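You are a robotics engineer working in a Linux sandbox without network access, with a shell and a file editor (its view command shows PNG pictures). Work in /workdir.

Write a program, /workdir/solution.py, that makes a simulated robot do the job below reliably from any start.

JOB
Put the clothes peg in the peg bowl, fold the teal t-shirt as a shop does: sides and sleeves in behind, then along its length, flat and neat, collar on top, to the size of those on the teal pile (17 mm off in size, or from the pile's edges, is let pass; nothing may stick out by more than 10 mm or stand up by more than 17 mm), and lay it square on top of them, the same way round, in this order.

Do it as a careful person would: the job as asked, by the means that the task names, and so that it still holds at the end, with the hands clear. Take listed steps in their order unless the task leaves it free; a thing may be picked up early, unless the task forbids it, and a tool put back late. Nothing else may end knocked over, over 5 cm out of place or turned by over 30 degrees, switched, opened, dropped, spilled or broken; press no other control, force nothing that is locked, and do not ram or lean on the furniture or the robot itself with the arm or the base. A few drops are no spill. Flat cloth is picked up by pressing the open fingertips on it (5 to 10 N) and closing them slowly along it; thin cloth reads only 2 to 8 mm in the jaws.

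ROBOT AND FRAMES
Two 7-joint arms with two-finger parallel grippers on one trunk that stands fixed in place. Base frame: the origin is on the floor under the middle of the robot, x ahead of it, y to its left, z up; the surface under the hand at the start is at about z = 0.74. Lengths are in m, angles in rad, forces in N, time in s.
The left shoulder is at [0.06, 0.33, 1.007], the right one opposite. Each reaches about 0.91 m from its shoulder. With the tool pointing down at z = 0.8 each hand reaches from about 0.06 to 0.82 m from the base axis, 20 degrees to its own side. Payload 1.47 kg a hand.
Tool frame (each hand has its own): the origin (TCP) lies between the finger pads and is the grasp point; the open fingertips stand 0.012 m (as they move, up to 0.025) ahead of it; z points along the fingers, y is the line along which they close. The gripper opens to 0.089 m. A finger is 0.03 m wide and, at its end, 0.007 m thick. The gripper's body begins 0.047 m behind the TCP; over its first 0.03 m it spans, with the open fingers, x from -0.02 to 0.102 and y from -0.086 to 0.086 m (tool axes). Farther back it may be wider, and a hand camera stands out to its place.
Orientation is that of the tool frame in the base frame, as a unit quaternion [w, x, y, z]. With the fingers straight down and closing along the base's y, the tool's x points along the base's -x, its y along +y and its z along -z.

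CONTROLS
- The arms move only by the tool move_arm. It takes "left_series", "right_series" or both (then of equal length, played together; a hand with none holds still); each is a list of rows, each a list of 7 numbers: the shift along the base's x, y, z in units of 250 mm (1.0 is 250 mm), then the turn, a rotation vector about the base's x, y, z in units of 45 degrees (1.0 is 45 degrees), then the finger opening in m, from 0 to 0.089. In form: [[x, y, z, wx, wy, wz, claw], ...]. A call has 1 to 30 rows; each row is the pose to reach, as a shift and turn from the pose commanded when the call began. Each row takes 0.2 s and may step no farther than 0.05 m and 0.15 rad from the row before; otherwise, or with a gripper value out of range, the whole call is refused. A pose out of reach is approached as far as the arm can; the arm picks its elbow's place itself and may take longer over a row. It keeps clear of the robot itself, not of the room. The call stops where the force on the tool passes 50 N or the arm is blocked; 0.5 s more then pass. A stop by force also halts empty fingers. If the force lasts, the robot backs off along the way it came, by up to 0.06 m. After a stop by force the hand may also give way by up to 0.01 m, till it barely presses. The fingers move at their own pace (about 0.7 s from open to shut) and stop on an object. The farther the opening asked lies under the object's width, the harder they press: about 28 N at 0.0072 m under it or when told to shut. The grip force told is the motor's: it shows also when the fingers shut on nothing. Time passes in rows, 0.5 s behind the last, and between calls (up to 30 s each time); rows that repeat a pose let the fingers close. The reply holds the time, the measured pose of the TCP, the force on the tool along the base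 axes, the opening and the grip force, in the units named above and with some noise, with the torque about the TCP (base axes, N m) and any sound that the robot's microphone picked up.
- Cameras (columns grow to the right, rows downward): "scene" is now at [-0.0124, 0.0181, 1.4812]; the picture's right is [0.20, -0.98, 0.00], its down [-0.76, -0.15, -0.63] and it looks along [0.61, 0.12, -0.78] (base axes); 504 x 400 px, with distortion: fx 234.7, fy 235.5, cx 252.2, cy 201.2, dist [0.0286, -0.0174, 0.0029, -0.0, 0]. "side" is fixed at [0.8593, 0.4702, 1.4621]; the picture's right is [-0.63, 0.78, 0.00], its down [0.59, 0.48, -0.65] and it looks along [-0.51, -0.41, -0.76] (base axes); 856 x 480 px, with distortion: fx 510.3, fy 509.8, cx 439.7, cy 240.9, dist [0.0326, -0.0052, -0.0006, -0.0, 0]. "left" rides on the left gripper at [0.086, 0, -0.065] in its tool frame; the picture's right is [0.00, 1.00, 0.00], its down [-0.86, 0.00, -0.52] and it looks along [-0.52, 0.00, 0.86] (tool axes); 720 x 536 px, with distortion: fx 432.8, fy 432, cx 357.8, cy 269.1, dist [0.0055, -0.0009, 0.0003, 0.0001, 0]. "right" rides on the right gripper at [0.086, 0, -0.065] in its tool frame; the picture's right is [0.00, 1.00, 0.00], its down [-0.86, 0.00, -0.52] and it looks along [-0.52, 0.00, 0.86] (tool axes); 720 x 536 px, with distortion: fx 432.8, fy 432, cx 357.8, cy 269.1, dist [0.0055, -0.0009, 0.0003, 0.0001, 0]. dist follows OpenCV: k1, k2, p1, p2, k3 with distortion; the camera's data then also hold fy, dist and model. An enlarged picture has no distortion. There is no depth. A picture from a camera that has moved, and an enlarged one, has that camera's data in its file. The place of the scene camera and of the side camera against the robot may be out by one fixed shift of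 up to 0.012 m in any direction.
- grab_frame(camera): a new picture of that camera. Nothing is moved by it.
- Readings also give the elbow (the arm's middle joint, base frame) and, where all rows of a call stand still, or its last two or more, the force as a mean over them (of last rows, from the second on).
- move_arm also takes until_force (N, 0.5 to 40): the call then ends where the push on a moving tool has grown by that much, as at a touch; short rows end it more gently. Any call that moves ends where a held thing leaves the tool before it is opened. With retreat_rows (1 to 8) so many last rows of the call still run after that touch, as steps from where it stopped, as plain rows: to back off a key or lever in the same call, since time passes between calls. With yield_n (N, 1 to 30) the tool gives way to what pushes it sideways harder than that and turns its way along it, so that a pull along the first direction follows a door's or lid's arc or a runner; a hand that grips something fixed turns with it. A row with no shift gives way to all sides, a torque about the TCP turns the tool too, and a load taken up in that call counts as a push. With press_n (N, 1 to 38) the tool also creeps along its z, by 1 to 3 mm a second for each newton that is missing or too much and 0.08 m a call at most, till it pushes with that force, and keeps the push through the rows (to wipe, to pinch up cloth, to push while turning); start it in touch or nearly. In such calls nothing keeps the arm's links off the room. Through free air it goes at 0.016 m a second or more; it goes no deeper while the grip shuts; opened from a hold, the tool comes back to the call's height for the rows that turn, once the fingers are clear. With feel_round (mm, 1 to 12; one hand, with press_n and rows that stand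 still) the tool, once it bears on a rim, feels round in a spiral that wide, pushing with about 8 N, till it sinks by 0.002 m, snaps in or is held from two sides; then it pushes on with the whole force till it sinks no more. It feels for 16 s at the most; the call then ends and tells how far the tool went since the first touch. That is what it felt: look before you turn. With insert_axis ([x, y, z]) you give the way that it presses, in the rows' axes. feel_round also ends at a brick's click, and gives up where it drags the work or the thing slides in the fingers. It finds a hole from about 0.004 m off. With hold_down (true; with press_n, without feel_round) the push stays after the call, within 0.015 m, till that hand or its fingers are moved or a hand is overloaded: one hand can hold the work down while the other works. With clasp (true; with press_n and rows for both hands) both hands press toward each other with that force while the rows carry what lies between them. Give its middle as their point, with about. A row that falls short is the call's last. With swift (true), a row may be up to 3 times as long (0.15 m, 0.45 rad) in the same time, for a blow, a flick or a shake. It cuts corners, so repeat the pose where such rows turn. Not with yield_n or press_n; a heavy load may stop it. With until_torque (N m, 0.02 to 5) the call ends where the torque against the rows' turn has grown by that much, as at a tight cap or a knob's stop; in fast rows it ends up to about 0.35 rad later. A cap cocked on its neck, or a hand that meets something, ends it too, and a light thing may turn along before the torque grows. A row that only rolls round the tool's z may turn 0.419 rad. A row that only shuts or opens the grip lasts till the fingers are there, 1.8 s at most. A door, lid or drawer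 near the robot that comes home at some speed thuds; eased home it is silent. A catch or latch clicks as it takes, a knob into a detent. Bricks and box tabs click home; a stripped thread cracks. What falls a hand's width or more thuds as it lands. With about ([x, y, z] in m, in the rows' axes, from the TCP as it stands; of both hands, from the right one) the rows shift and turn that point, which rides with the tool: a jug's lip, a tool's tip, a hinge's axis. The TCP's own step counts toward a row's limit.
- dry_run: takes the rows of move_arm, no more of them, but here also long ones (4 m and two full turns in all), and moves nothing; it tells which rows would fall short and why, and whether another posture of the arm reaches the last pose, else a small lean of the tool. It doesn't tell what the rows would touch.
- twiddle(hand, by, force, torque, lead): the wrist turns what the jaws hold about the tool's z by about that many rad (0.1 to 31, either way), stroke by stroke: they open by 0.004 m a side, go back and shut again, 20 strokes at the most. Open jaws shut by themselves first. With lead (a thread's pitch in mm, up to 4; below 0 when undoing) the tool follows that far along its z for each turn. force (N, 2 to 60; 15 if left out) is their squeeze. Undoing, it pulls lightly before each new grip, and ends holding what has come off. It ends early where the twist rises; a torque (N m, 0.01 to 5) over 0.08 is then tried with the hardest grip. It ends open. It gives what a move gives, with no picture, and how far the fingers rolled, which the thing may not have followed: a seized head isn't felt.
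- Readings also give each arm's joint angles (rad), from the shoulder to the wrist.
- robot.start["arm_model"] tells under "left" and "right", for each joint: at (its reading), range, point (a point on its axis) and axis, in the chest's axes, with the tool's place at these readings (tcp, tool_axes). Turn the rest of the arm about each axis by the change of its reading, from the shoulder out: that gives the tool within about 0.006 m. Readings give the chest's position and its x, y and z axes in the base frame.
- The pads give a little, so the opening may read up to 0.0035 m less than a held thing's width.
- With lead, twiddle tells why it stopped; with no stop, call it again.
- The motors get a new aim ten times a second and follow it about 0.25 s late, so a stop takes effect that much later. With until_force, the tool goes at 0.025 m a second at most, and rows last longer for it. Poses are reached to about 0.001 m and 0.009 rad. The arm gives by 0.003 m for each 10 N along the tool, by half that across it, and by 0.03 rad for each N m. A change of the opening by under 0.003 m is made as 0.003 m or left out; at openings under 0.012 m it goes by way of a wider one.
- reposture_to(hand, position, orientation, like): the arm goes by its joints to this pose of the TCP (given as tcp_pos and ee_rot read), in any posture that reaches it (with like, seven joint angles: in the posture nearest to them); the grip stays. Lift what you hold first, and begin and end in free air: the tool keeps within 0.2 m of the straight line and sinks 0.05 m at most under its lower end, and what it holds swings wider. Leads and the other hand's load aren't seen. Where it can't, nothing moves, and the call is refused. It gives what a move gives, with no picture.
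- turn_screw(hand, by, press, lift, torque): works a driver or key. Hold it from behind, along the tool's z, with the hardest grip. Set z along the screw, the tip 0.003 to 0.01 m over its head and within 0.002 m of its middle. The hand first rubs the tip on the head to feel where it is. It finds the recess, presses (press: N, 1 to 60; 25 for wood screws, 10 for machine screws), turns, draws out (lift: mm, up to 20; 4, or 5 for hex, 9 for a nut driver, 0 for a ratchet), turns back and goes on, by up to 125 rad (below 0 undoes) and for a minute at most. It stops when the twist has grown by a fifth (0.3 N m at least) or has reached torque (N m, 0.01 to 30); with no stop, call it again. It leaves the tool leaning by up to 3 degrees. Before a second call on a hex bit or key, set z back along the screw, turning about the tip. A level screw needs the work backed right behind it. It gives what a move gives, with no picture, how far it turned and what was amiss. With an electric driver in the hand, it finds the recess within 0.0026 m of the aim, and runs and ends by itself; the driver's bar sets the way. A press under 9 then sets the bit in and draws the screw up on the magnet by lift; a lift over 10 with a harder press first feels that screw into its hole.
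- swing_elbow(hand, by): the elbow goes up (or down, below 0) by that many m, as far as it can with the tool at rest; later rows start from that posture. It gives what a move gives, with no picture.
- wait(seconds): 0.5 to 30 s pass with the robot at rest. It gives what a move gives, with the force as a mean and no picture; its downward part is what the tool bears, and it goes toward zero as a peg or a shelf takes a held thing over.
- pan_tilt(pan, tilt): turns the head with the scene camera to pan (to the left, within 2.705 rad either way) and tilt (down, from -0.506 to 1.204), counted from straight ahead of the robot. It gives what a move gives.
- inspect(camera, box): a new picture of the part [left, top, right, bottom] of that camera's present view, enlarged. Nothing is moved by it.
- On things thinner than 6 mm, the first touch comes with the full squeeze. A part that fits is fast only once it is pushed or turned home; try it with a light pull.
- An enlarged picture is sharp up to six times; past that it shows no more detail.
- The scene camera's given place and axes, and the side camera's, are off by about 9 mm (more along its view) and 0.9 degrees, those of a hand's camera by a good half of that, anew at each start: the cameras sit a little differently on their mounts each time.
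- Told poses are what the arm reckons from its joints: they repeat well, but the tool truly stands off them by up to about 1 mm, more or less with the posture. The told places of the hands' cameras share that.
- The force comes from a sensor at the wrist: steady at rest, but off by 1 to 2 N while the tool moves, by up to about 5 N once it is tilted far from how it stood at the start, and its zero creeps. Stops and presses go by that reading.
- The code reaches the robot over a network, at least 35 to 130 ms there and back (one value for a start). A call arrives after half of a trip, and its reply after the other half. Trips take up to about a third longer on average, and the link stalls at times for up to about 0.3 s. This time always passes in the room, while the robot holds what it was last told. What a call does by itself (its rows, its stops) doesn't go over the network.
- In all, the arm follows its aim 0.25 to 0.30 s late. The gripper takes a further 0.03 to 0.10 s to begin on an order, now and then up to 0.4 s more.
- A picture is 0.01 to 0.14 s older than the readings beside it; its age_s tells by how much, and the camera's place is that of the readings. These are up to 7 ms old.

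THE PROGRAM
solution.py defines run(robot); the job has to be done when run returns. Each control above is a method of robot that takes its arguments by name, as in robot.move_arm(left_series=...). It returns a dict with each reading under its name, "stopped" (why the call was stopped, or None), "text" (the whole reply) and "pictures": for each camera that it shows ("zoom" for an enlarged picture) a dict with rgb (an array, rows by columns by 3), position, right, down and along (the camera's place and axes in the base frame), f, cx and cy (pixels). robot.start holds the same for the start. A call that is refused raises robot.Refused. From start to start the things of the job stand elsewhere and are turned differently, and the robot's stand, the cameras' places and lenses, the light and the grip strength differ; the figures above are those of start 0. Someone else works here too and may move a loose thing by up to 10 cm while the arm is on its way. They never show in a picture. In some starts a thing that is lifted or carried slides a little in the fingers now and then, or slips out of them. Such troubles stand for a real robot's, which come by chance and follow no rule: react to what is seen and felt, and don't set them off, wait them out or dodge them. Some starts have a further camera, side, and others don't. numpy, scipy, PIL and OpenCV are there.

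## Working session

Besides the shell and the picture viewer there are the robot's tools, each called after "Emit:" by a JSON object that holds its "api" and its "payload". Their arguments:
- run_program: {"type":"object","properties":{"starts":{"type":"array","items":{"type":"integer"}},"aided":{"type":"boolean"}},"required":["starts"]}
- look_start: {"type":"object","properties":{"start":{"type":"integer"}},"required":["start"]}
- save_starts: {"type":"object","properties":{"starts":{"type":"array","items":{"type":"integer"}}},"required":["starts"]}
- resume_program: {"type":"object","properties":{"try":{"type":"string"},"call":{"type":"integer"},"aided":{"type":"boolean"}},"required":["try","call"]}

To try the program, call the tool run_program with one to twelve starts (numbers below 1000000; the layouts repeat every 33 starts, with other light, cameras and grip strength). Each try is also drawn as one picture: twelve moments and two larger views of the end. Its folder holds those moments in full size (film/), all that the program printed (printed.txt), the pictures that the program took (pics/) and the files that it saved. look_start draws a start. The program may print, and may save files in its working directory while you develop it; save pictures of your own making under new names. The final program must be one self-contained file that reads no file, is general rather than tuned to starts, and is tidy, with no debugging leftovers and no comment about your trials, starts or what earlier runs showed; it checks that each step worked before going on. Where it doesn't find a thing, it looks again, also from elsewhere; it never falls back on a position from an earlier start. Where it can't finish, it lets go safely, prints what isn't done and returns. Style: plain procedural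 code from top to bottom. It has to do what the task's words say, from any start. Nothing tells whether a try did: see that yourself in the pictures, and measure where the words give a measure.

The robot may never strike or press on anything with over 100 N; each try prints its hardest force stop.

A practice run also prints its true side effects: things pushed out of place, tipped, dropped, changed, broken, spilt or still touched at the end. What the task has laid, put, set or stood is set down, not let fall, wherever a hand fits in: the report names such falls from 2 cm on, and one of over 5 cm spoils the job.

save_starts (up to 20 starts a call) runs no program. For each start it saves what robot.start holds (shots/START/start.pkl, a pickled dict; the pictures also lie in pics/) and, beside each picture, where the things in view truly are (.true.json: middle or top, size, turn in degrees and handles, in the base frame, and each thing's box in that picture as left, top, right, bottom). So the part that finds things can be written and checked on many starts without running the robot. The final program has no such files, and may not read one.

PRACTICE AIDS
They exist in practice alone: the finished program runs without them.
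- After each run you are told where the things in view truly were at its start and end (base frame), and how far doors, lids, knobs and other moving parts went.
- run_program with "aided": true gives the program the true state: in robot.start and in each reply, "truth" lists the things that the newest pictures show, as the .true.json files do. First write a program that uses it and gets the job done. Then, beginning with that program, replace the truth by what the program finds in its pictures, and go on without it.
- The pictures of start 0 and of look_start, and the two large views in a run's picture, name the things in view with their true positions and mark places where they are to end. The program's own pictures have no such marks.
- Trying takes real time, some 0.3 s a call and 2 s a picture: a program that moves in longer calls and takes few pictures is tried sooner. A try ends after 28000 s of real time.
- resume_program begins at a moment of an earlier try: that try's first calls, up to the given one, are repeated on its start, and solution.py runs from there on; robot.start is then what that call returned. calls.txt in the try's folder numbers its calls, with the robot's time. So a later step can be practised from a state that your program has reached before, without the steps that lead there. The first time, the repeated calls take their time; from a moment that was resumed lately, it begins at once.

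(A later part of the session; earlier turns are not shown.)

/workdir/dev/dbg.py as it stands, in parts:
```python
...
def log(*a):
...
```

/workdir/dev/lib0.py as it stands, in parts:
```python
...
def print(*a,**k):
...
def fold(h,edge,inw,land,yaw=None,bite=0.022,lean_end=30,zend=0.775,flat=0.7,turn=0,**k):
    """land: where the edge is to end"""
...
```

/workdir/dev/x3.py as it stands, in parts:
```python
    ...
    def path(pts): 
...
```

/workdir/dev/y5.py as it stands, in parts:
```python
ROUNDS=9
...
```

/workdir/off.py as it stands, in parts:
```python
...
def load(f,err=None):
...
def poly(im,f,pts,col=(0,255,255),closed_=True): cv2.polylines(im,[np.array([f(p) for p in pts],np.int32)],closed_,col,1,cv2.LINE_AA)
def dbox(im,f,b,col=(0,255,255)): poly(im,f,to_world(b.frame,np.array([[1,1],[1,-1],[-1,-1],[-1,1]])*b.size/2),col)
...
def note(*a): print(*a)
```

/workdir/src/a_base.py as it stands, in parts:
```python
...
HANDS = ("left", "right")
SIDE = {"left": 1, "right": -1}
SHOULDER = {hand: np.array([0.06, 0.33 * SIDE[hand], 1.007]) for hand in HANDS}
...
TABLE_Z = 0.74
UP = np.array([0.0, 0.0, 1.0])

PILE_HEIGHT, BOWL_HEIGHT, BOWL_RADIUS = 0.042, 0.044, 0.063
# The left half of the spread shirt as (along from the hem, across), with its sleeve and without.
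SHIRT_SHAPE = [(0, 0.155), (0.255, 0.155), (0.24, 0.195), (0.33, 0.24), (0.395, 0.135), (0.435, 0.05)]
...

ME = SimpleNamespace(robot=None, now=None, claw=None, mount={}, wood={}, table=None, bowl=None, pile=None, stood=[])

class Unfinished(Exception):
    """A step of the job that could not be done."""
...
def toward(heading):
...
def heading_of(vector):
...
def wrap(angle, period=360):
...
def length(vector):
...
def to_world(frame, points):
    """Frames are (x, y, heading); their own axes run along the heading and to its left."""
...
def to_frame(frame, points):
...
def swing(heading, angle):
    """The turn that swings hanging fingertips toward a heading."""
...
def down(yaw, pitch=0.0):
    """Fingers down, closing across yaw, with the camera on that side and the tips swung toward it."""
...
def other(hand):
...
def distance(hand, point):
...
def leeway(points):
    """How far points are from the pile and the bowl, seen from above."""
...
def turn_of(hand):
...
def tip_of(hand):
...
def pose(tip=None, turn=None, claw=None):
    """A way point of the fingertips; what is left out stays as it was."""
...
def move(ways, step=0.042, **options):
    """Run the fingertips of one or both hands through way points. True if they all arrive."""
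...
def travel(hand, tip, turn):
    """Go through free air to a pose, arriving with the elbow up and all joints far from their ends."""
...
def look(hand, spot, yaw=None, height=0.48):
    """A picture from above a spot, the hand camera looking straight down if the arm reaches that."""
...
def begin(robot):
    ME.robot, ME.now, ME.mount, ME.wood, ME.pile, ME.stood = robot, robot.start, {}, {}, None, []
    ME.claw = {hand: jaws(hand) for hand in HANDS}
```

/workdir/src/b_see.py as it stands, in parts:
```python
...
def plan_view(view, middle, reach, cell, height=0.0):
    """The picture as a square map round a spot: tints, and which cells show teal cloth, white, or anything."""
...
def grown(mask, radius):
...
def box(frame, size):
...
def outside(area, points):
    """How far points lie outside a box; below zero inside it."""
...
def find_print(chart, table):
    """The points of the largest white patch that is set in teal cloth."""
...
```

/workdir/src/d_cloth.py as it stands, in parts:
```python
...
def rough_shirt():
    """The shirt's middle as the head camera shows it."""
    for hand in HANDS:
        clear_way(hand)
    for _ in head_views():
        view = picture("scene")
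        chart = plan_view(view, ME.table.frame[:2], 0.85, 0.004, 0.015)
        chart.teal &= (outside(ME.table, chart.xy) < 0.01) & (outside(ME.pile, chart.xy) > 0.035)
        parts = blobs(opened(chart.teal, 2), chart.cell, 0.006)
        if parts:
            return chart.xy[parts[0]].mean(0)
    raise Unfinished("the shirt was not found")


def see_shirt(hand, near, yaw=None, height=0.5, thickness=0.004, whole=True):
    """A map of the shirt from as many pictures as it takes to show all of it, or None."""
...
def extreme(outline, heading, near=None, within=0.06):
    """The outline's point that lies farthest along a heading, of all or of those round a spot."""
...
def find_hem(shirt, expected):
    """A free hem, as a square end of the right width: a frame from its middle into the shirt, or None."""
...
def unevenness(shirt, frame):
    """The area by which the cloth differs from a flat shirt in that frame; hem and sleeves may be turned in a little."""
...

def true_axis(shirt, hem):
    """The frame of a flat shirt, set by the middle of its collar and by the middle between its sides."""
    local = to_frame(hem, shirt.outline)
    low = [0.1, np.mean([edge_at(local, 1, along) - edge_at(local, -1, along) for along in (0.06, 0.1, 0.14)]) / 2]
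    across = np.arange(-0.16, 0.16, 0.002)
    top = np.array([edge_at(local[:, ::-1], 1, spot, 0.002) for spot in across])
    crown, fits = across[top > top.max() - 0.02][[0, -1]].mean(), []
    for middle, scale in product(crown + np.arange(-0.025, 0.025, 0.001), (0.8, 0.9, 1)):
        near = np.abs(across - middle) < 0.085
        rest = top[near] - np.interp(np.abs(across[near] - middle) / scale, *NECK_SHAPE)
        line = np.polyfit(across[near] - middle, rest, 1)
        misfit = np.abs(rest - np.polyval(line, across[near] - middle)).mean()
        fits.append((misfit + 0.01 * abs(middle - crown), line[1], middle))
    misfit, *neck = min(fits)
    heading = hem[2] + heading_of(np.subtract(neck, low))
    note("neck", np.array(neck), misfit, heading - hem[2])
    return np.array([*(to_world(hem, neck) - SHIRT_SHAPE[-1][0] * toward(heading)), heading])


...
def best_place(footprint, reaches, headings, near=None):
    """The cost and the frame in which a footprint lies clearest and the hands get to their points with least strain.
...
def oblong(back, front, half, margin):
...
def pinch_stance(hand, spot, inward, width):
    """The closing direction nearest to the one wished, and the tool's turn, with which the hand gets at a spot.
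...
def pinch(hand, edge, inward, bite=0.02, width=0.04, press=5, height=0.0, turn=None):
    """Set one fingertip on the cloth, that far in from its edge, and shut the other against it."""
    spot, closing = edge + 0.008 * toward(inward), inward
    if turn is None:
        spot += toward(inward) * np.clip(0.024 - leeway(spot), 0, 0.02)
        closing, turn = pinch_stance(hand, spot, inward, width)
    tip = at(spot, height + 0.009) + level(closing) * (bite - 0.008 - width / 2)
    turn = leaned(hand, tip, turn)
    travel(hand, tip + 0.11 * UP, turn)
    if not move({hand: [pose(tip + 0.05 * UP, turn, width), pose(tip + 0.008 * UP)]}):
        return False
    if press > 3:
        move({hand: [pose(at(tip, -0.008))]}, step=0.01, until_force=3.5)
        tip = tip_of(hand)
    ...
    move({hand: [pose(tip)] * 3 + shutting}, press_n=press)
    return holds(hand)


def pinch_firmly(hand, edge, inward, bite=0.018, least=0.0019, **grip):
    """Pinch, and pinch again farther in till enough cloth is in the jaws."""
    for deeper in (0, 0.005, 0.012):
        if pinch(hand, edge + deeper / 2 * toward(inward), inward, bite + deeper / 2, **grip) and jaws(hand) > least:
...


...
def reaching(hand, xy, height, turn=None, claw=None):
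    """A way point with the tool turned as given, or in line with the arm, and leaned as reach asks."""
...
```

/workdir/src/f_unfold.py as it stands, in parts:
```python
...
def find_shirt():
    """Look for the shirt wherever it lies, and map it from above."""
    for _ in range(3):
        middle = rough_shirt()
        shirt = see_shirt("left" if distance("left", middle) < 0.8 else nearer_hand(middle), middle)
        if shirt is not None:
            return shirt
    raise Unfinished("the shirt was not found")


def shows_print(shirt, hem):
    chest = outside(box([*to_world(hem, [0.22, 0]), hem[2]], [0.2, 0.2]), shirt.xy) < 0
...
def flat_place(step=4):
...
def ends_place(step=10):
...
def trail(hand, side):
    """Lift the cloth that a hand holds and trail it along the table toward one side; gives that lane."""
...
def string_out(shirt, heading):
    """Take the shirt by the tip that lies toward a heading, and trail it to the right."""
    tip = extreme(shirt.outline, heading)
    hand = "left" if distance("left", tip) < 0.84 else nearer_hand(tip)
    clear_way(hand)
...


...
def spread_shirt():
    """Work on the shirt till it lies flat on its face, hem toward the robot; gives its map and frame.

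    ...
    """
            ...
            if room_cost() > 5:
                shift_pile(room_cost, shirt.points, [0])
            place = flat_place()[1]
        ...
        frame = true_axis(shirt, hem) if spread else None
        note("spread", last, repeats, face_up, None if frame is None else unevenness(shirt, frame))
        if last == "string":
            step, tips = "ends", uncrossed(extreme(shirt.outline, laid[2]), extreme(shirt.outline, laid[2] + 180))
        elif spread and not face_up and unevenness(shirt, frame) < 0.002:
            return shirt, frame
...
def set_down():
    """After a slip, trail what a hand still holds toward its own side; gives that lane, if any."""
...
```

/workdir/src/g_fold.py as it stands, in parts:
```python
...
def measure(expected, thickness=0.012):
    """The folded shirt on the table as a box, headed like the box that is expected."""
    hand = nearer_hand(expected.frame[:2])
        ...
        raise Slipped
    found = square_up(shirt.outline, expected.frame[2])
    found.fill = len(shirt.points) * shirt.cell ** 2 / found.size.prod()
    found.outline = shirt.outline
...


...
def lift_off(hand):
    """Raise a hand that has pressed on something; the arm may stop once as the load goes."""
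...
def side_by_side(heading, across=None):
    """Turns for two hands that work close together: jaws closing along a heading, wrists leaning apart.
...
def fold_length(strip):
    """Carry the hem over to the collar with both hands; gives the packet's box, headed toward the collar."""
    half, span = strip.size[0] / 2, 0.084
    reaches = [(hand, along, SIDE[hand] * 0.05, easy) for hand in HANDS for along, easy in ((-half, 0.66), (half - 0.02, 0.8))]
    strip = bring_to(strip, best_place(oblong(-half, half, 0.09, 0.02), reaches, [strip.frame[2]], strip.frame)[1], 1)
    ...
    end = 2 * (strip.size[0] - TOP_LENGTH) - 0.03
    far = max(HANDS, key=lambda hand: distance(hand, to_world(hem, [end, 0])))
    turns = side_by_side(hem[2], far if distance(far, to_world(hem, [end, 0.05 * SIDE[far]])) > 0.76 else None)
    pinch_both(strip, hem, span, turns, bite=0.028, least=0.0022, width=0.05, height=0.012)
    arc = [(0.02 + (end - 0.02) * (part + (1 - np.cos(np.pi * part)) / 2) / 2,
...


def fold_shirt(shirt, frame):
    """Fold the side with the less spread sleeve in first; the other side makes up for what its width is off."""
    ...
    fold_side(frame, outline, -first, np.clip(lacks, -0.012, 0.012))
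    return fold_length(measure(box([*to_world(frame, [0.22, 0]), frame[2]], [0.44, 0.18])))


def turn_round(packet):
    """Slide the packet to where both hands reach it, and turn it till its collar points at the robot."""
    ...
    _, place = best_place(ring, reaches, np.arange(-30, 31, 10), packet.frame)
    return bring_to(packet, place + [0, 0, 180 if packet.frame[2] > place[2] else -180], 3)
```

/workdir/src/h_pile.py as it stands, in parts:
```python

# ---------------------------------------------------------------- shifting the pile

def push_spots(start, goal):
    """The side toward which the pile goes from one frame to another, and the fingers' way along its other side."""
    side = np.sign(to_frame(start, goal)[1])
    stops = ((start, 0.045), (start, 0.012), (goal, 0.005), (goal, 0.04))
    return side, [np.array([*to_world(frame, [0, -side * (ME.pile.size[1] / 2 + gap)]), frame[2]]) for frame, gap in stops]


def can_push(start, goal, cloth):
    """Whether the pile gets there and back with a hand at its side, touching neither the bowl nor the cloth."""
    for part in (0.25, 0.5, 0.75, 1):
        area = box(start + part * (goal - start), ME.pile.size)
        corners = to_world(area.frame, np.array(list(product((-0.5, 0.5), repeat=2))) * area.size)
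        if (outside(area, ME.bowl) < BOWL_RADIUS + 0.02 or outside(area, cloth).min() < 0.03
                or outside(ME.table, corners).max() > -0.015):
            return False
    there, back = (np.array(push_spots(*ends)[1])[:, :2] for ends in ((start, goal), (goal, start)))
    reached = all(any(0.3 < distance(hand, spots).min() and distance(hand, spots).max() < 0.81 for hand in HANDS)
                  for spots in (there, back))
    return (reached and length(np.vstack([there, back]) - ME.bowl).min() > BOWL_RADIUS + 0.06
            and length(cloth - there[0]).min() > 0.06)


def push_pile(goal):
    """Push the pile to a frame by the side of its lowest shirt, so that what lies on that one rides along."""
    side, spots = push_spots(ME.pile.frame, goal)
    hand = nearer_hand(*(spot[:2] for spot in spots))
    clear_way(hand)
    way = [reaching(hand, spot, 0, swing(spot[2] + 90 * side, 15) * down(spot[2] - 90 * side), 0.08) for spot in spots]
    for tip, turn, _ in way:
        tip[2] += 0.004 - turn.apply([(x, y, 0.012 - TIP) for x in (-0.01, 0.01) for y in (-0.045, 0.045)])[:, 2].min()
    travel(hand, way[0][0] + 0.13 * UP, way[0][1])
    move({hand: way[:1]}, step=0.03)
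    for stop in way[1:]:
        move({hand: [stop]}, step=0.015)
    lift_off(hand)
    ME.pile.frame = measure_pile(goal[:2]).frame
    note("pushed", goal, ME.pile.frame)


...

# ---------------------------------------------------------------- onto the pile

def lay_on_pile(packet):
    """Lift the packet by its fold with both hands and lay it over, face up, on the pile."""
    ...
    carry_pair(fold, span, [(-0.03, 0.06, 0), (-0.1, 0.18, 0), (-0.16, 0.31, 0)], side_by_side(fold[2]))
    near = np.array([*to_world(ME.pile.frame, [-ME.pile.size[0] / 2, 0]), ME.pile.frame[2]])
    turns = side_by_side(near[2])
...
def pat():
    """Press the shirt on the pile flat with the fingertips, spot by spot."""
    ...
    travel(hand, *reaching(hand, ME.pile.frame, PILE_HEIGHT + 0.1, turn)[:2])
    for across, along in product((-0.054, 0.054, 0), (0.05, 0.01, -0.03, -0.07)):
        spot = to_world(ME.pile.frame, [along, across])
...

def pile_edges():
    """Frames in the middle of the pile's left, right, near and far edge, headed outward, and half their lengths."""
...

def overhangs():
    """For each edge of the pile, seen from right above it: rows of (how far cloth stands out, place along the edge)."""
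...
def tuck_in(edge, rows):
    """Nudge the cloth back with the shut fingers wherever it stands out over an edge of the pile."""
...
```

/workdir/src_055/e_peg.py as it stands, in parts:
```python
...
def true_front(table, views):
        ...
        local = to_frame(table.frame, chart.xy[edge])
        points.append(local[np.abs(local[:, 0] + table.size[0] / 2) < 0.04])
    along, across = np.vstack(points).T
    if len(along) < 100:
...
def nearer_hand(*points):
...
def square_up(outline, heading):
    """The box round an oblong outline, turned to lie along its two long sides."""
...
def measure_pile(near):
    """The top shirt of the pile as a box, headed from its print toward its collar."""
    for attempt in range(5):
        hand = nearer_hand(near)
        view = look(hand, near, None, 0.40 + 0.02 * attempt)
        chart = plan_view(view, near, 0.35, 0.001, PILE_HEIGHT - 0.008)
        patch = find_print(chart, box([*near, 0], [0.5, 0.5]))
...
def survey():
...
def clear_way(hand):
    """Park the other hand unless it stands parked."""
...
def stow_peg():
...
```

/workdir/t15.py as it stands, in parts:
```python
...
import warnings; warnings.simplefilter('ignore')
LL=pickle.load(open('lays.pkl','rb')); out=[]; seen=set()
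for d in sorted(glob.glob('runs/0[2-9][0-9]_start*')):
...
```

```bash
cd /workdir; cat > t16.py <<'E'
"""flat states (last picture before the first side fold) with a wrinkle measure"""
from off import *
import off,re
off.note=lambda *a:None
out=[]
for d in sorted(glob.glob(f'runs/{sys.argv[1]}_start*'),key=lambda d:(d[5:8],int(d.split('start')[1]))):
    L=open(d+'/log.txt').read().split('\n')
    k=[i for i,l in enumerate(L) if l.startswith('spread_shirt')]
    if not k: continue
    t1=float(re.search(r't=([\d.]+)',L[k[0]])[1]); T=L[k[0]+1]; 
    own=eval(re.search(r'(\[\[.*\]\])',T)[1]); own=np.array(own)
    for kk,v in pickle.load(open(d+'/lay.pkl','rb')).items(): setattr(ME,kk,v)
    calls=[l.split() for l in open(d+'/calls.txt') if l[0].isdigit()]
    grabs=[float(c[1]) for c in calls if c[3]=='grab_frame']; fs=sorted(f for f in glob.glob(d+'/pics/*.png') if not os.path.basename(f).startswith('000'))
    assert len(fs)==len(grabs)
    i=max(j for j,t in enumerate(grabs) if t<=t1+0.05); vs=[]
    while 'scene' not in fs[i]: vs.insert(0,load(fs[i],ME.mount[fs[i][:-4].split('_')[-1]])); i-=1
    it=iter(vs+vs[-1:]*4); off.look=lambda *a,**k:next(it)
    if d[5:8]=='058':
        P=[l for l in L[:k[0]] if l.startswith('PILE')][-1]; ME.pile.frame=np.array(eval(re.search(r'(\[.*?\])',P)[1]))
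    sh=see_shirt('left',own[:,:2].mean(0)); hem=find_hem(sh,heading_of(own[2:,:2].mean(0)-own[:2,:2].mean(0))); fr=true_axis(sh,hem)
    g=np.arange(0.47,-0.03,-0.0015); w=np.arange(0.26,-0.26,-0.0015); U,V=np.meshgrid(g,w,indexing='ij'); ij=np.float32((to_world(fr,np.stack([U,V],-1))-sh.xy[0,0])/sh.cell)[...,::-1].copy()
    B=cv2.remap(sh.bright,ij,None,cv2.INTER_LINEAR); M=cv2.remap(np.float32(sh.cloth),ij,None,cv2.INTER_LINEAR)>0.99
    out.append((d[5:8]+':'+d.split('start')[1],B,M,U,V,to_frame(fr,own)))
pickle.dump(out,open('flat2.pkl','wb'))
E
python3 t16.py '05[58]'; cat > t17.py <<'E'
from off import *
ims=[]
for n,B,M,U,V,own in pickle.load(open('flat2.pkl','rb')):
    D=cv2.GaussianBlur(B,(0,0),1.3)-cv2.GaussianBlur(B,(0,0),6); core=(ndimage.distance_transform_edt(M)>9)&(U<0.25)
    e=np.sqrt(np.mean(D[core]**2)); e2=np.sqrt(np.mean(D[core&(U>0.075)]**2))
    ims.append((e,n,B,M,own,e2))
o=[]
for e,n,B,M,own,e2 in sorted(ims,key=lambda t:t[0]):
    im=np.uint8(np.clip(150+(B-np.median(B[M]))*260,0,255))*M; im=cv2.cvtColor(cv2.resize(im,(240,230),interpolation=cv2.INTER_AREA),cv2.COLOR_GRAY2BGR)
    cv2.putText(im,f'{n} {e*1000:.0f} {e2*1000:.0f}',(45,80),0,0.55,(0,0,255),2); cv2.putText(im,f'{own[0,0]*1000:.0f} {own[1,0]*1000:.0f}',(90,105),0,0.5,(255,0,0),2); o.append(im)
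o+=[o[0]*0]*(-len(o)%6)
cv2.imwrite('v/a.png',np.vstack([np.hstack(o[i:i+6]) for i in range(0,len(o),6)]))
E
python3 t17.py
```

```text
Traceback (most recent call last):
  File "/workdir/t16.py", line 21, in <module>
    sh=see_shirt('left',own[:,:2].mean(0)); hem=find_hem(sh,heading_of(own[2:,:2].mean(0)-own[:2,:2].mean(0))); fr=true_axis(sh,hem)
  File "/workdir/src/d_cloth.py", line 38, in see_shirt
    view = look(hand, spot, yaw, height)
  File "/workdir/t16.py", line 18, in <lambda>
    it=iter(vs+vs[-1:]*4); off.look=lambda *a,**k:next(it)
                                                  ~~~~^^^^
StopIteration
Traceback (most recent call last):
  File "/workdir/t17.py", line 3, in <module>
    for n,B,M,U,V,own in pickle.load(open('flat2.pkl','rb')):
                                     ~~~~^^^^^^^^^^^^^^^^^^
FileNotFoundError: [Errno 2] No such file or directory: 'flat2.pkl'
```

View /workdir/v/a.png

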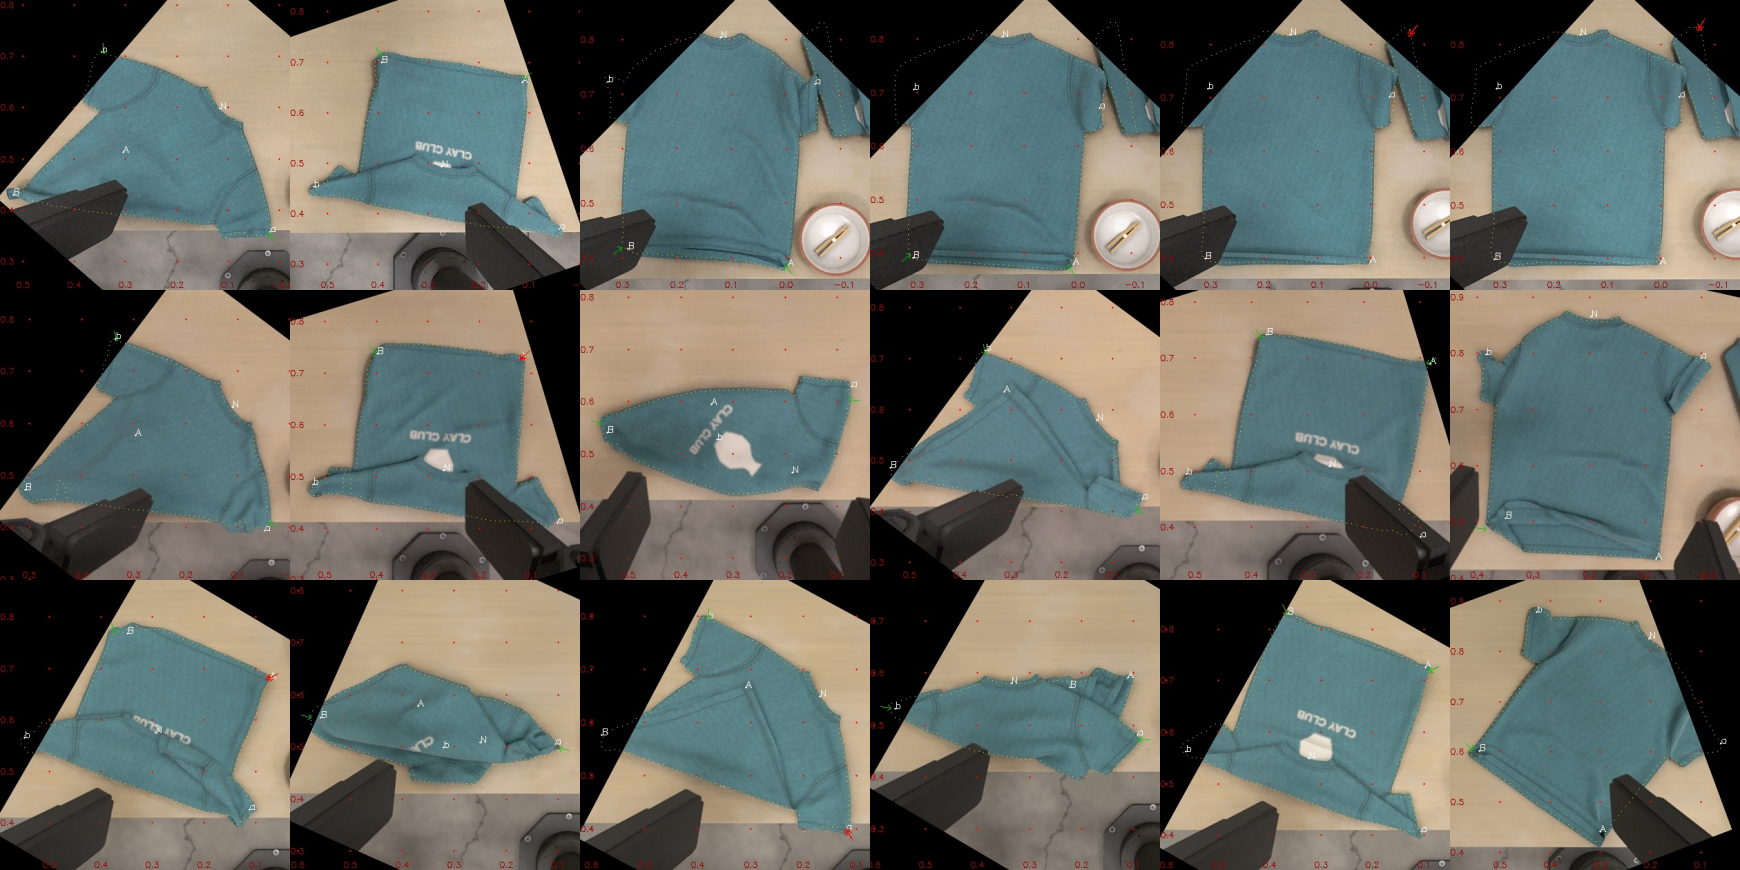

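```bash
cd /workdir; sed -i 's/t<=t1+0.05/t<=t1+0.9/' t16.py; python3 t16.py '05[58]' && python3 t17.py && echo ok
```

```text
ok
```

View /workdir/v/a.png

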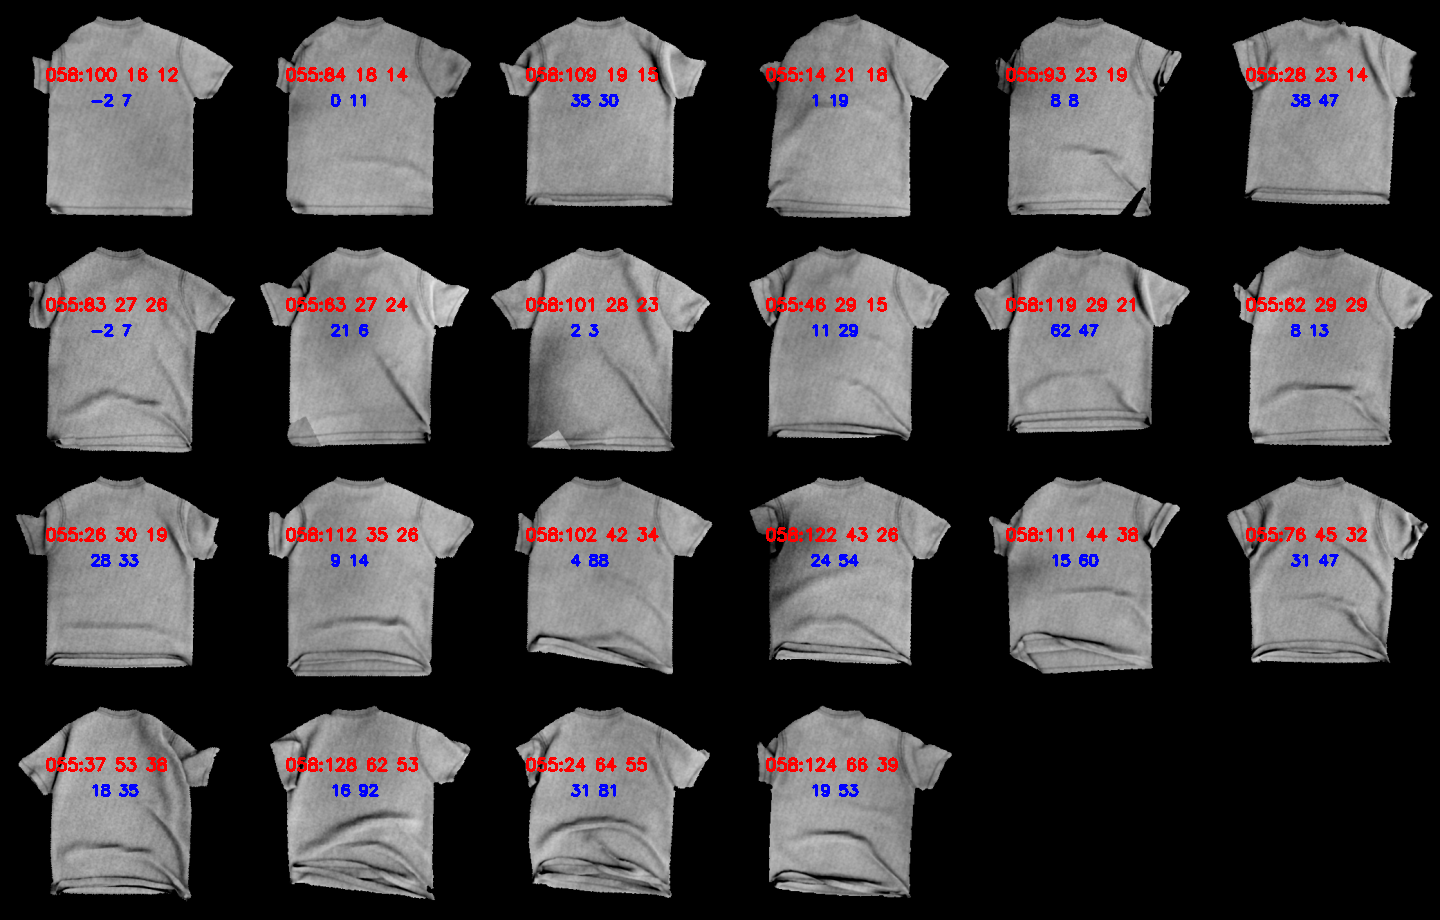

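```bash
cd /workdir; cp -r src src_058; python3 - <<'E'
def sub(p,*pairs):
    s=open(p).read()
    for a,b in pairs:
        assert s.count(a)==1,(p,a,s.count(a)); s=s.replace(a,b)
    open(p,'w').write(s)
sub('src/a_base.py',
 ("ME = SimpleNamespace(robot=None, now=None, claw=None, mount={}, wood={}, table=None, bowl=None, pile=None, stood=[])",
  "ATTEMPTS, ROUNDS = 5, 16                    # at the whole fold, and at spreading the shirt within one\n\nME = SimpleNamespace(robot=None, now=None, claw=None, mount={}, wood={}, table=None, bowl=None, pile=None, home=None)"),
 ("ME.pile, ME.stood = robot, robot.start, {}, {}, None, []","ME.pile, ME.home = robot, robot.start, {}, {}, None, None"))
sub('src/d_cloth.py',
 ('''def true_axis(shirt, hem):''','''def wrinkles(shirt, frame):
    """How strongly the shading varies over the lower half of a spread shirt."""
    ripple = cv2.GaussianBlur(shirt.bright, (0, 0), 1.3) - cv2.GaussianBlur(shirt.bright, (0, 0), 6)
    core = ~grown(~shirt.cloth, 9) & (to_frame(frame, shirt.xy)[..., 0] < 0.25)
    return np.sqrt(np.mean(ripple[core] ** 2))


def true_axis(shirt, hem):'''),
 ('''        spot += toward(inward) * np.clip(0.024 - leeway(spot), 0, 0.02)
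        closing, turn = pinch_stance(hand, spot, inward, width)
''','''        spots = spot + np.arange(0, 0.031, 0.003)[:, None] * toward(inward)
        spot = spots[np.minimum(leeway(spots) - 0.024, -outside(ME.table, spots) - 0.012).clip(max=0).argmax()]
        closing, turn = pinch_stance(hand, spot, inward, width)
        slant = turn.apply(UP)[:2]
        spot = spot + 0.009 * slant / max(length(slant), 0.25)
'''),
 ('''    """Set one fingertip on the cloth, that far in from its edge, and shut the other against it."""''',
  '''    """Set one fingertip on the cloth, that far in from its edge, and shut the other against it.

    Leaning fingertips touch with their heels, so they are set that much farther on.
    """'''),
 ("for deeper in (0, 0.005, 0.012):","for deeper in (0, 0.005, 0.012, 0.022):"))
sub('src/e_peg.py',
 ("< 0.04])\n    along, across = np.vstack(points).T","< 0.05])\n    along, across = np.vstack(points).T"),
 ("        hand = nearer_hand(near)\n        view","        hand = nearer_hand(near)\n        clear_way(hand)\n        view"))
sub('src/f_unfold.py',
 ('''    tip = extreme(shirt.outline, heading)
    hand = "left"''','''    tip = extreme(shirt.outline[leeway(shirt.outline) > min(0.02, np.median(leeway(shirt.outline)))], heading)
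    hand = "left"'''),
 ("shift_pile(room_cost, shirt.points, [0])","shift_pile(room_cost, shirt.outline)"),
 ("None if frame is None else unevenness(shirt, frame))","None if frame is None else np.array([unevenness(shirt, frame) * 10, wrinkles(shirt, frame)]))"),
 ("unevenness(shirt, frame) < 0.002:","unevenness(shirt, frame) < 0.002 and wrinkles(shirt, frame) < 0.026 + 0.01 * repeats:"))
sub('src/g_fold.py',
 ('''    found = square_up(shirt.outline, expected.frame[2])
''','''    letters = shirt.xy[shirt.white & ~grown(~shirt.cloth, 5)]
    packed = expected.size[0] < 0.3 and len(letters) * shirt.cell ** 2 > 0.0004
    found = square_up(shirt.outline, heading_of(shirt.points.mean(0) - letters.mean(0)) if packed else expected.frame[2])
    found.frame[2] = expected.frame[2] + wrap(found.frame[2] - expected.frame[2])
'''),
 ('''"""The folded shirt on the table as a box, headed like the box that is expected."""''','''"""The folded shirt on the table as a box, headed away from the letters that show at a packet's fold."""'''),
 ("((-half, 0.66), (half - 0.02, 0.8))]","((-half, 0.8), (half - 0.02, 0.89))]"),
 ('''    far = max(HANDS, key=lambda hand: distance(hand, to_world(hem, [end, 0])))
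    turns = side_by_side(hem[2], far if distance(far, to_world(hem, [end, 0.05 * SIDE[far]])) > 0.76 else None)
''','''    excess = {hand: max(distance(hand, to_world(hem, [[0, 0.05 * SIDE[hand]], [end, 0.05 * SIDE[hand]]])) - [0.72, 0.76])
              for hand in HANDS}
    turns = side_by_side(hem[2], max(HANDS, key=excess.get) if max(excess.values()) > 0 else None)
'''),
 ('''    return fold_length(measure(box([*to_world(frame, [0.22, 0]), frame[2]], [0.44, 0.18])))
''','''    return measure(box([*to_world(frame, [0.22, 0]), frame[2]], [0.44, 0.18]))
'''),
 ('def fold_shirt(shirt, frame):','def fold_sides(shirt, frame):'),
 ("else -180], 3)","else -180], 4)"))
s=open('src/h_pile.py').read()
head='''

# ---------------------------------------------------------------- shifting the pile

def pile_edges():
    """Frames in the middle of the pile's left, right, near and far edge, headed outward, and half their lengths."""
    edges = []
    for heading in (90, -90, 180, 0):
        middle = to_world(ME.pile.frame, toward(heading) * ME.pile.size / 2)
        edges.append((np.array([*middle, ME.pile.frame[2] + heading]), ME.pile.size[int(heading % 180 == 0)] / 2))
    return edges


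def pile_fits(frame, cloth):
    area = box(frame, ME.pile.size)
    corners = to_world(frame, np.array(list(product((-0.5, 0.5), repeat=2))) * area.size)
    return (outside(area, ME.bowl) > min(BOWL_RADIUS + 0.02, outside(ME.pile, ME.bowl))
            and np.all(outside(area, cloth) > 0.025) and outside(ME.table, corners).max() < -0.015)


def finger_fits(spot, cloth):
    return (distance(nearer_hand(spot), spot) < 0.84 and length(spot - ME.bowl) > BOWL_RADIUS + 0.04
            and np.all(length(cloth - spot) > 0.035))


def pushed(frame, spot, stroke):
    """Where the pile comes to stand when a finger that sticks to it at a spot makes a stroke."""
    for part in np.arange(4) / 4:
        arm = spot + part * stroke - frame[:2]
        square = np.array([-arm[1], arm[0]])
        angle = square @ stroke / 4 / (0.015 + arm @ arm)
        frame = frame + [*(stroke / 4 - angle * square), np.degrees(angle)]
    return frame


def nudge(spot, heading, stroke):
    """Push the lowest shirt of the pile with the shut fingertips, so that what lies on it rides along."""
    hand = nearer_hand(spot - 0.07 * toward(heading))
    clear_way(hand)
    turn, touch = swing(heading, 15) * down(heading + 180), spot - 0.017 * toward(heading)
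    stops = (touch - 0.025 * toward(heading), touch, touch + stroke, touch + stroke - 0.015 * toward(heading))
    way = [reaching(hand, stop, 0.003, turn, 0.0) for stop in stops]
    for tip, turn, _ in way:
        tip[2] += 0.012 * length(turn.apply(UP)[:2])
    travel(hand, way[0][0] + 0.13 * UP, way[0][1])
    move({hand: [pose(claw=0.0)]})
    if move({hand: way[:1]}, step=0.03):
        move({hand: way[1:]}, step=0.015)
    lift_off(hand)


def push_pile(goal, cloth):
    """Nudge the pile to a frame stroke by stroke, looking at it after each."""
    def miss(frame):
        return length(frame[:2] - goal[:2]) + 0.0015 * abs(wrap(frame[2] - goal[2]))

    for _ in range(14):
        best, chosen = miss(ME.pile.frame) - 0.008, None
        for (edge, half), place, veer, span in product(pile_edges()[:3], np.linspace(-0.7, 0.7, 15), range(-30, 31, 15),
                                                       (0.02, 0.04, 0.07)):
            spot, stroke = to_world(edge, [0, place * half]), -span * toward(edge[2] + veer)
            frame = pushed(ME.pile.frame, spot, stroke)
            if (miss(frame) < best and pile_fits(frame, cloth)
                    and all(finger_fits(stop, cloth) for stop in (spot + 0.04 * toward(edge[2]), spot + stroke))):
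                best, chosen = miss(frame), (spot, edge[2] + 180, stroke, frame)
        if chosen is None:
            return
        nudge(*chosen[:3])
        ME.pile.frame = measure_pile(chosen[3][:2]).frame
        note("pushed", goal, chosen[3], ME.pile.frame)


def can_push(goal, cloth):
    """Whether the pile gets to a frame and back with a finger at its side, clear of the bowl and the cloth."""
    start = ME.pile.frame
    behind = toward(start[2] - 90 * np.sign(to_frame(start, goal)[1])) * (ME.pile.size[1] / 2 + 0.04)
    frames = [start + part * (goal - start) for part in (0, 0.25, 0.5, 0.75, 1)]
    return (all(pile_fits(frame, cloth) for frame in frames[1:]) and finger_fits(start[:2] + behind, cloth)
            and all(finger_fits(frame[:2] + side * behind, NO_CLOTH) for frame in frames for side in (1, -1)))


def shift_pile(cost, cloth):
    """Push the pile sideways if that lowers a cost by more than the trouble; it is put back at the end."""
    start = ME.pile.frame
    goals = [(start, 0), (ME.home, 0.3)] + [
        (start + [*(span * toward(start[2] + 90 * side + veer)), 0], 1 + 2 * span + abs(veer) / 100)
        for side, veer, span in product((1, -1), (-15, 0, 15), np.arange(0.05, 0.5, 0.05))]
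    goals = goals[:1] + [(goal, trouble) for goal, trouble in goals[1:] if can_push(goal, cloth)]
    costs = []
    for ME.pile.frame, trouble in goals:
        costs.append(cost() + trouble)
    ME.pile.frame, goal = start, goals[int(np.argmin(costs))][0]
    note("shift", start, goal, costs[0], min(costs))
    push_pile(goal, cloth)


def room_cost():
    """How cramped the table is for spreading the shirt, with the pile where it stands."""
    return 1.3 * np.log(flat_place(18)[0] + 0.3 * ends_place(25)[0] + 0.1 * reach_cost())


def reach_cost():
    """How hard it is to hold the packet over the pile's far edge with both hands."""
    spans = [distance(hand, to_world(ME.pile.frame, [0.12, 0.062 * SIDE[hand]])) for hand in HANDS]
    return np.exp((max(spans) - 0.92) / 0.025)


'''
s=head+s[s.index('# ---------------------------------------------------------------- onto the pile'):]
a=s.index("def pile_edges():",len(head)); s=s[:a]+s[s.index("def overhangs():"):]
open('src/h_pile.py','w').write(s)
sub('src/a_base.py',("UP = np.array([0.0, 0.0, 1.0])\n","UP = np.array([0.0, 0.0, 1.0])\nNO_CLOTH = np.zeros((0, 2))\n"))
sub('src/h_pile.py',
 ("product((-0.054, 0.054, 0), (0.05, 0.01, -0.03, -0.07))","product((-0.065, 0.065, 0), (0.06, 0.022, -0.016, -0.054, -0.092))"),
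 ("[-ME.pile.size[0] / 2, 0]), ME.pile.frame[2]])","[0.005 - ME.pile.size[0] / 2, 0]), ME.pile.frame[2]])"))
open('src/i_job.py','w').write('''

def print_on_pile():
    """Whether the print lies where the pile's shirts have theirs: in the middle, at the near edge."""
    hand = nearer_hand(ME.pile.frame[:2])
    chart = plan_view(look(hand, ME.pile.frame[:2], None, 0.4), ME.pile.frame[:2], 0.22, 0.001, PILE_HEIGHT + 0.02)
    patch = find_print(chart, box(ME.pile.frame, ME.pile.size + 0.06))
    if patch is None:
        return False
    local = to_frame(ME.pile.frame, patch)
    note("print", local.mean(0), local.max(0))
    return abs(local[:, 1].mean()) < 0.025 and -0.055 < local[:, 0].max() < 0.015


def tidy_on_pile():
    """Pat the shirt flat and tuck in what stands out; tells whether it then lies square on the pile."""
    if not print_on_pile():
        return False
    pat()
    found = overhangs()
    if max(np.median(rows[:, 0]) for rows in found) > 0.015:
        return False
    for _ in range(2):
        untidy = [(edge, rows) for (edge, _), rows in zip(pile_edges()[:3], found) if rows[:, 0].max() > 0.007]
        for edge, rows in untidy:
            tuck_in(edge, rows)
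        found = overhangs() if untidy else found
    return max(rows[:, 0].max() for rows in found) <= 0.01


def take_off_pile():
    """Pinch the shirt that lies on the pile and trail it out on the table."""
    hand = nearer_hand(ME.pile.frame[:2])
    clear_way(hand)
    pinch_firmly(hand, to_world(ME.pile.frame, [0.07, 0.07]), ME.pile.frame[2] - 90, height=PILE_HEIGHT + 0.03)
    move({hand: [reaching(hand, tip_of(hand), 0.45, turn_of(hand))]})
    trail(hand, -1)


# ---------------------------------------------------------------- the job

def neat(folded, shortest, longest):
    return shortest < folded.size[0] < longest and 0.158 < folded.size[1] < 0.2 and folded.fill > 0.81


def fold_and_stack(last):
    """One attempt, from the shirt lying anyhow; tells whether it ends neat on the pile. The last one isn't broken off."""
    strip = fold_sides(*spread_shirt())
    if not (last or neat(strip, 0.39, 0.46)):
        return False
    packet = turn_round(fold_length(strip))
    if not (last or neat(packet, 0.185, 0.235)):
        return False
    ME.pile.frame = measure_pile(ME.pile.frame[:2]).frame
    shift_pile(reach_cost, packet.outline)
    lay_on_pile(packet)
    if tidy_on_pile():
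        return True
    if not last:
        take_off_pile()
    return False


def stack_shirt():
    for attempt in range(1, ATTEMPTS + 1):
        try:
            if fold_and_stack(attempt == ATTEMPTS):
                return
        except Slipped:
            set_down()
    raise Unfinished("the shirt does not lie neatly folded on the pile")


def put_pile_back():
    if ME.home is not None:
        push_pile(ME.home, NO_CLOTH)
        if length(ME.pile.frame[:2] - ME.home[:2]) > 0.04 or abs(wrap(ME.pile.frame[2] - ME.home[2])) > 20:
            raise Unfinished("the pile is not back in its place")


def do_job():
    survey()
    stow_peg()
    ME.pile = measure_pile(ME.pile.frame[:2])
    ME.home = ME.pile.frame
    stack_shirt()


def clear_hands():
    if ME.table is not None and any(map(holds, HANDS)):
        set_down()
    for hand in HANDS:
        clear_way(hand)


def run(robot):
    begin(robot)
    for step in (do_job, clear_hands, put_pile_back, clear_hands):
        try:
            step()
        except (Unfinished, robot.Refused) as reason:
            print("Not done:", reason)
''')
sub('src/f_unfold.py',
 ('''    for _ in range(3):
        middle = rough_shirt()
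        shirt = see_shirt("left" if distance("left", middle) < 0.8 else nearer_hand(middle), middle)
        if shirt is not None:
            return shirt
''','''    for _ in range(3):
        middle = rough_shirt()
        if middle is None:
            take_off_pile()
            continue
        shirt = see_shirt("left" if distance("left", middle) < 0.8 else nearer_hand(middle), middle)
        if shirt is not None:
            return shirt
'''),
 ('"""Look for the shirt wherever it lies, and map it from above."""','"""Look for the shirt, on the table and else on the pile, and map it from above."""'))
sub('src/d_cloth.py',('''            return chart.xy[parts[0]].mean(0)
    raise Unfinished("the shirt was not found")
''','''            return chart.xy[parts[0]].mean(0)
    return None
'''),('''"""The shirt's middle as the head camera shows it."""''','''"""The shirt's middle as the head camera shows it, or None."""'''))
E
sed -i 's/^ATTEMPTS, ROUNDS/\nATTEMPTS, ROUNDS/' src/a_base.py; sed -n 28,45p src/a_base.py
cat > t14.py <<'E'
from off import *
import off,time
L=pickle.load(open('lays.pkl','rb')); ims=[]; rng=np.random.default_rng(0)
off.note=lambda *a:None
N=[0]
def nudge(spot,heading,stroke):
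    N[0]+=1; TRUE[0]=pushed(ME.pile.frame,spot+rng.normal(0,.008,2),stroke*rng.uniform(.85,1.15))
TRUE=[None]; off.nudge=nudge; off.measure_pile=lambda near:box(TRUE[0],[.22,.18])
def lane_for(hand,side):
    ahead = HANDS[side < 0]
    reaches = [(other(ahead), 0, 0, 0.6), (hand, 0, 0, 0.72), (hand, 0.48, 0, 0.7), (ahead, 0.48, 0, 0.6)]
    return best_place(oblong(-0.02, 0.4, 0.09, 0.03) + oblong(0.4, 0.5, 0.03, 0.05), reaches, side * np.arange(45, 136, 15))
for s in map(int,sys.argv[2:]):
    l=L[s]; N[0]=0
    ME.table=l['table']; ME.pile=box(l['pile'],[0.22,0.18]); ME.bowl=l['bowl']; ME.home=ME.pile.frame
    k=220; im=np.full((250,380,3),255,np.uint8); f=lambda p:(int((1.0-p[1])*k),int((1.12-p[0])*k))
    dbox(im,f,ME.table,(150,190,220)); dbox(im,f,ME.pile,(200,200,200)); cv2.circle(im,f(ME.bowl),int(0.063*k),(0,60,200),1)
    for h in HANDS: cv2.circle(im,f(SHOULDER[h]),3,(0,0,0),-1)
    heap=l['heap']+toward(np.arange(0,360,15))*[0.1,0.14]; poly(im,f,heap,(220,220,170))
    c0=flat_place()[0]
    if room_cost()>float(sys.argv[1]): shift_pile(room_cost,heap)
    cl,lane=lane_for('left',-1); cloth=to_world(lane,np.array(oblong(0,0.48,0.08,0))[:,:2]); dbox(im,f,box([*to_world(lane,[.24,0]),lane[2]],[.48,.16]),(255,150,150))
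    if room_cost()>float(sys.argv[1]): shift_pile(room_cost,cloth)
    ce,pe=ends_place(); dbox(im,f,box([*to_world(pe,[.17,0]),pe[2]],[.28,.33]),(0,200,255))
    c1,p=flat_place(); dbox(im,f,ME.pile,(160,120,0)); S=np.array(SHIRT_SHAPE+[(a,-b) for a,b in SHIRT_SHAPE[::-1]]); poly(im,f,to_world(p,S),(0,150,0))
    ring = [(*(r * toward(heading)), 0.005) for heading in range(0, 360, 20) for r in (0.05,0.15)]; pk=np.array([*to_world(p,[0.33,0]),p[2]])
    c2,place=best_place(ring,[(hand, 0.1, SIDE[hand] * 0.06, 0.64) for hand in HANDS],np.arange(-30,31,10),pk); P=to_world(place,np.array(oblong(-.11,.11,.09,0))[:,:2]); dbox(im,f,box(place,[.22,.18]),(0,220,0))
    d=lambda:max(round(float(distance(h,to_world(ME.pile.frame,[0.12,SIDE[h]*0.062]))),2) for h in HANDS)
    d0=d(); n=N[0]; old=ME.pile.frame; shift_pile(reach_cost,P); n2=N[0]; d1=d()
    if ME.pile.frame is not old: dbox(im,f,ME.pile,(200,0,200))
    push_pile(ME.home,NO_CLOTH); e=ME.pile.frame-ME.home
    cv2.putText(im,f"{s} c{c0:.0f}>{c1:.0f} l{cl:.0f} e{ce:.0f} r{d0}>{d1} n{n},{n2},{N[0]} {length(e[:2])*1000:.0f}mm {e[2]:.0f}",(3,14),0,0.42,(0,0,0),1); ims.append(im)
ims+=[ims[0]*0]*(-len(ims)%4)
cv2.imwrite('v/a.png',np.vstack([np.hstack(ims[i:i+4]) for i in range(0,len(ims),4)]))
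E
time python3 t14.py 5 1 2 6 7 8 9 12 15 20 22 23 25
```

```text
NO_CLOTH = np.zeros((0, 2))

PILE_HEIGHT, BOWL_HEIGHT, BOWL_RADIUS = 0.042, 0.044, 0.063
# The left half of the spread shirt as (along from the hem, across), with its sleeve and without.
SHIRT_SHAPE = [(0, 0.155), (0.255, 0.155), (0.24, 0.195), (0.33, 0.24), (0.395, 0.135), (0.435, 0.05)]
BODY_SHAPE = [(0, 0.155), (0.37, 0.15), (0.395, 0.135), (0.435, 0.05)]
NECK_SHAPE = (0, 0.03, 0.05, 0.062, 0.09), (-0.009, -0.007, 0, -0.012, -0.026)  # its top edge, from the middle out
HEM_WIDTH = 0.305
HALF_WIDTH, HEM_HALF_WIDTH, TOP_LENGTH = 0.085, 0.080, 0.203  # of the folds on the table; they ease out on the pile


ATTEMPTS, ROUNDS = 5, 16                    # at the whole fold, and at spreading the shirt within one

ME = SimpleNamespace(robot=None, now=None, claw=None, mount={}, wood={}, table=None, bowl=None, pile=None, home=None)


class Unfinished(Exception):
    """A step of the job that could not be done."""
real	5m19.380s
user	4m58.140s
sys	0m16.980s
```

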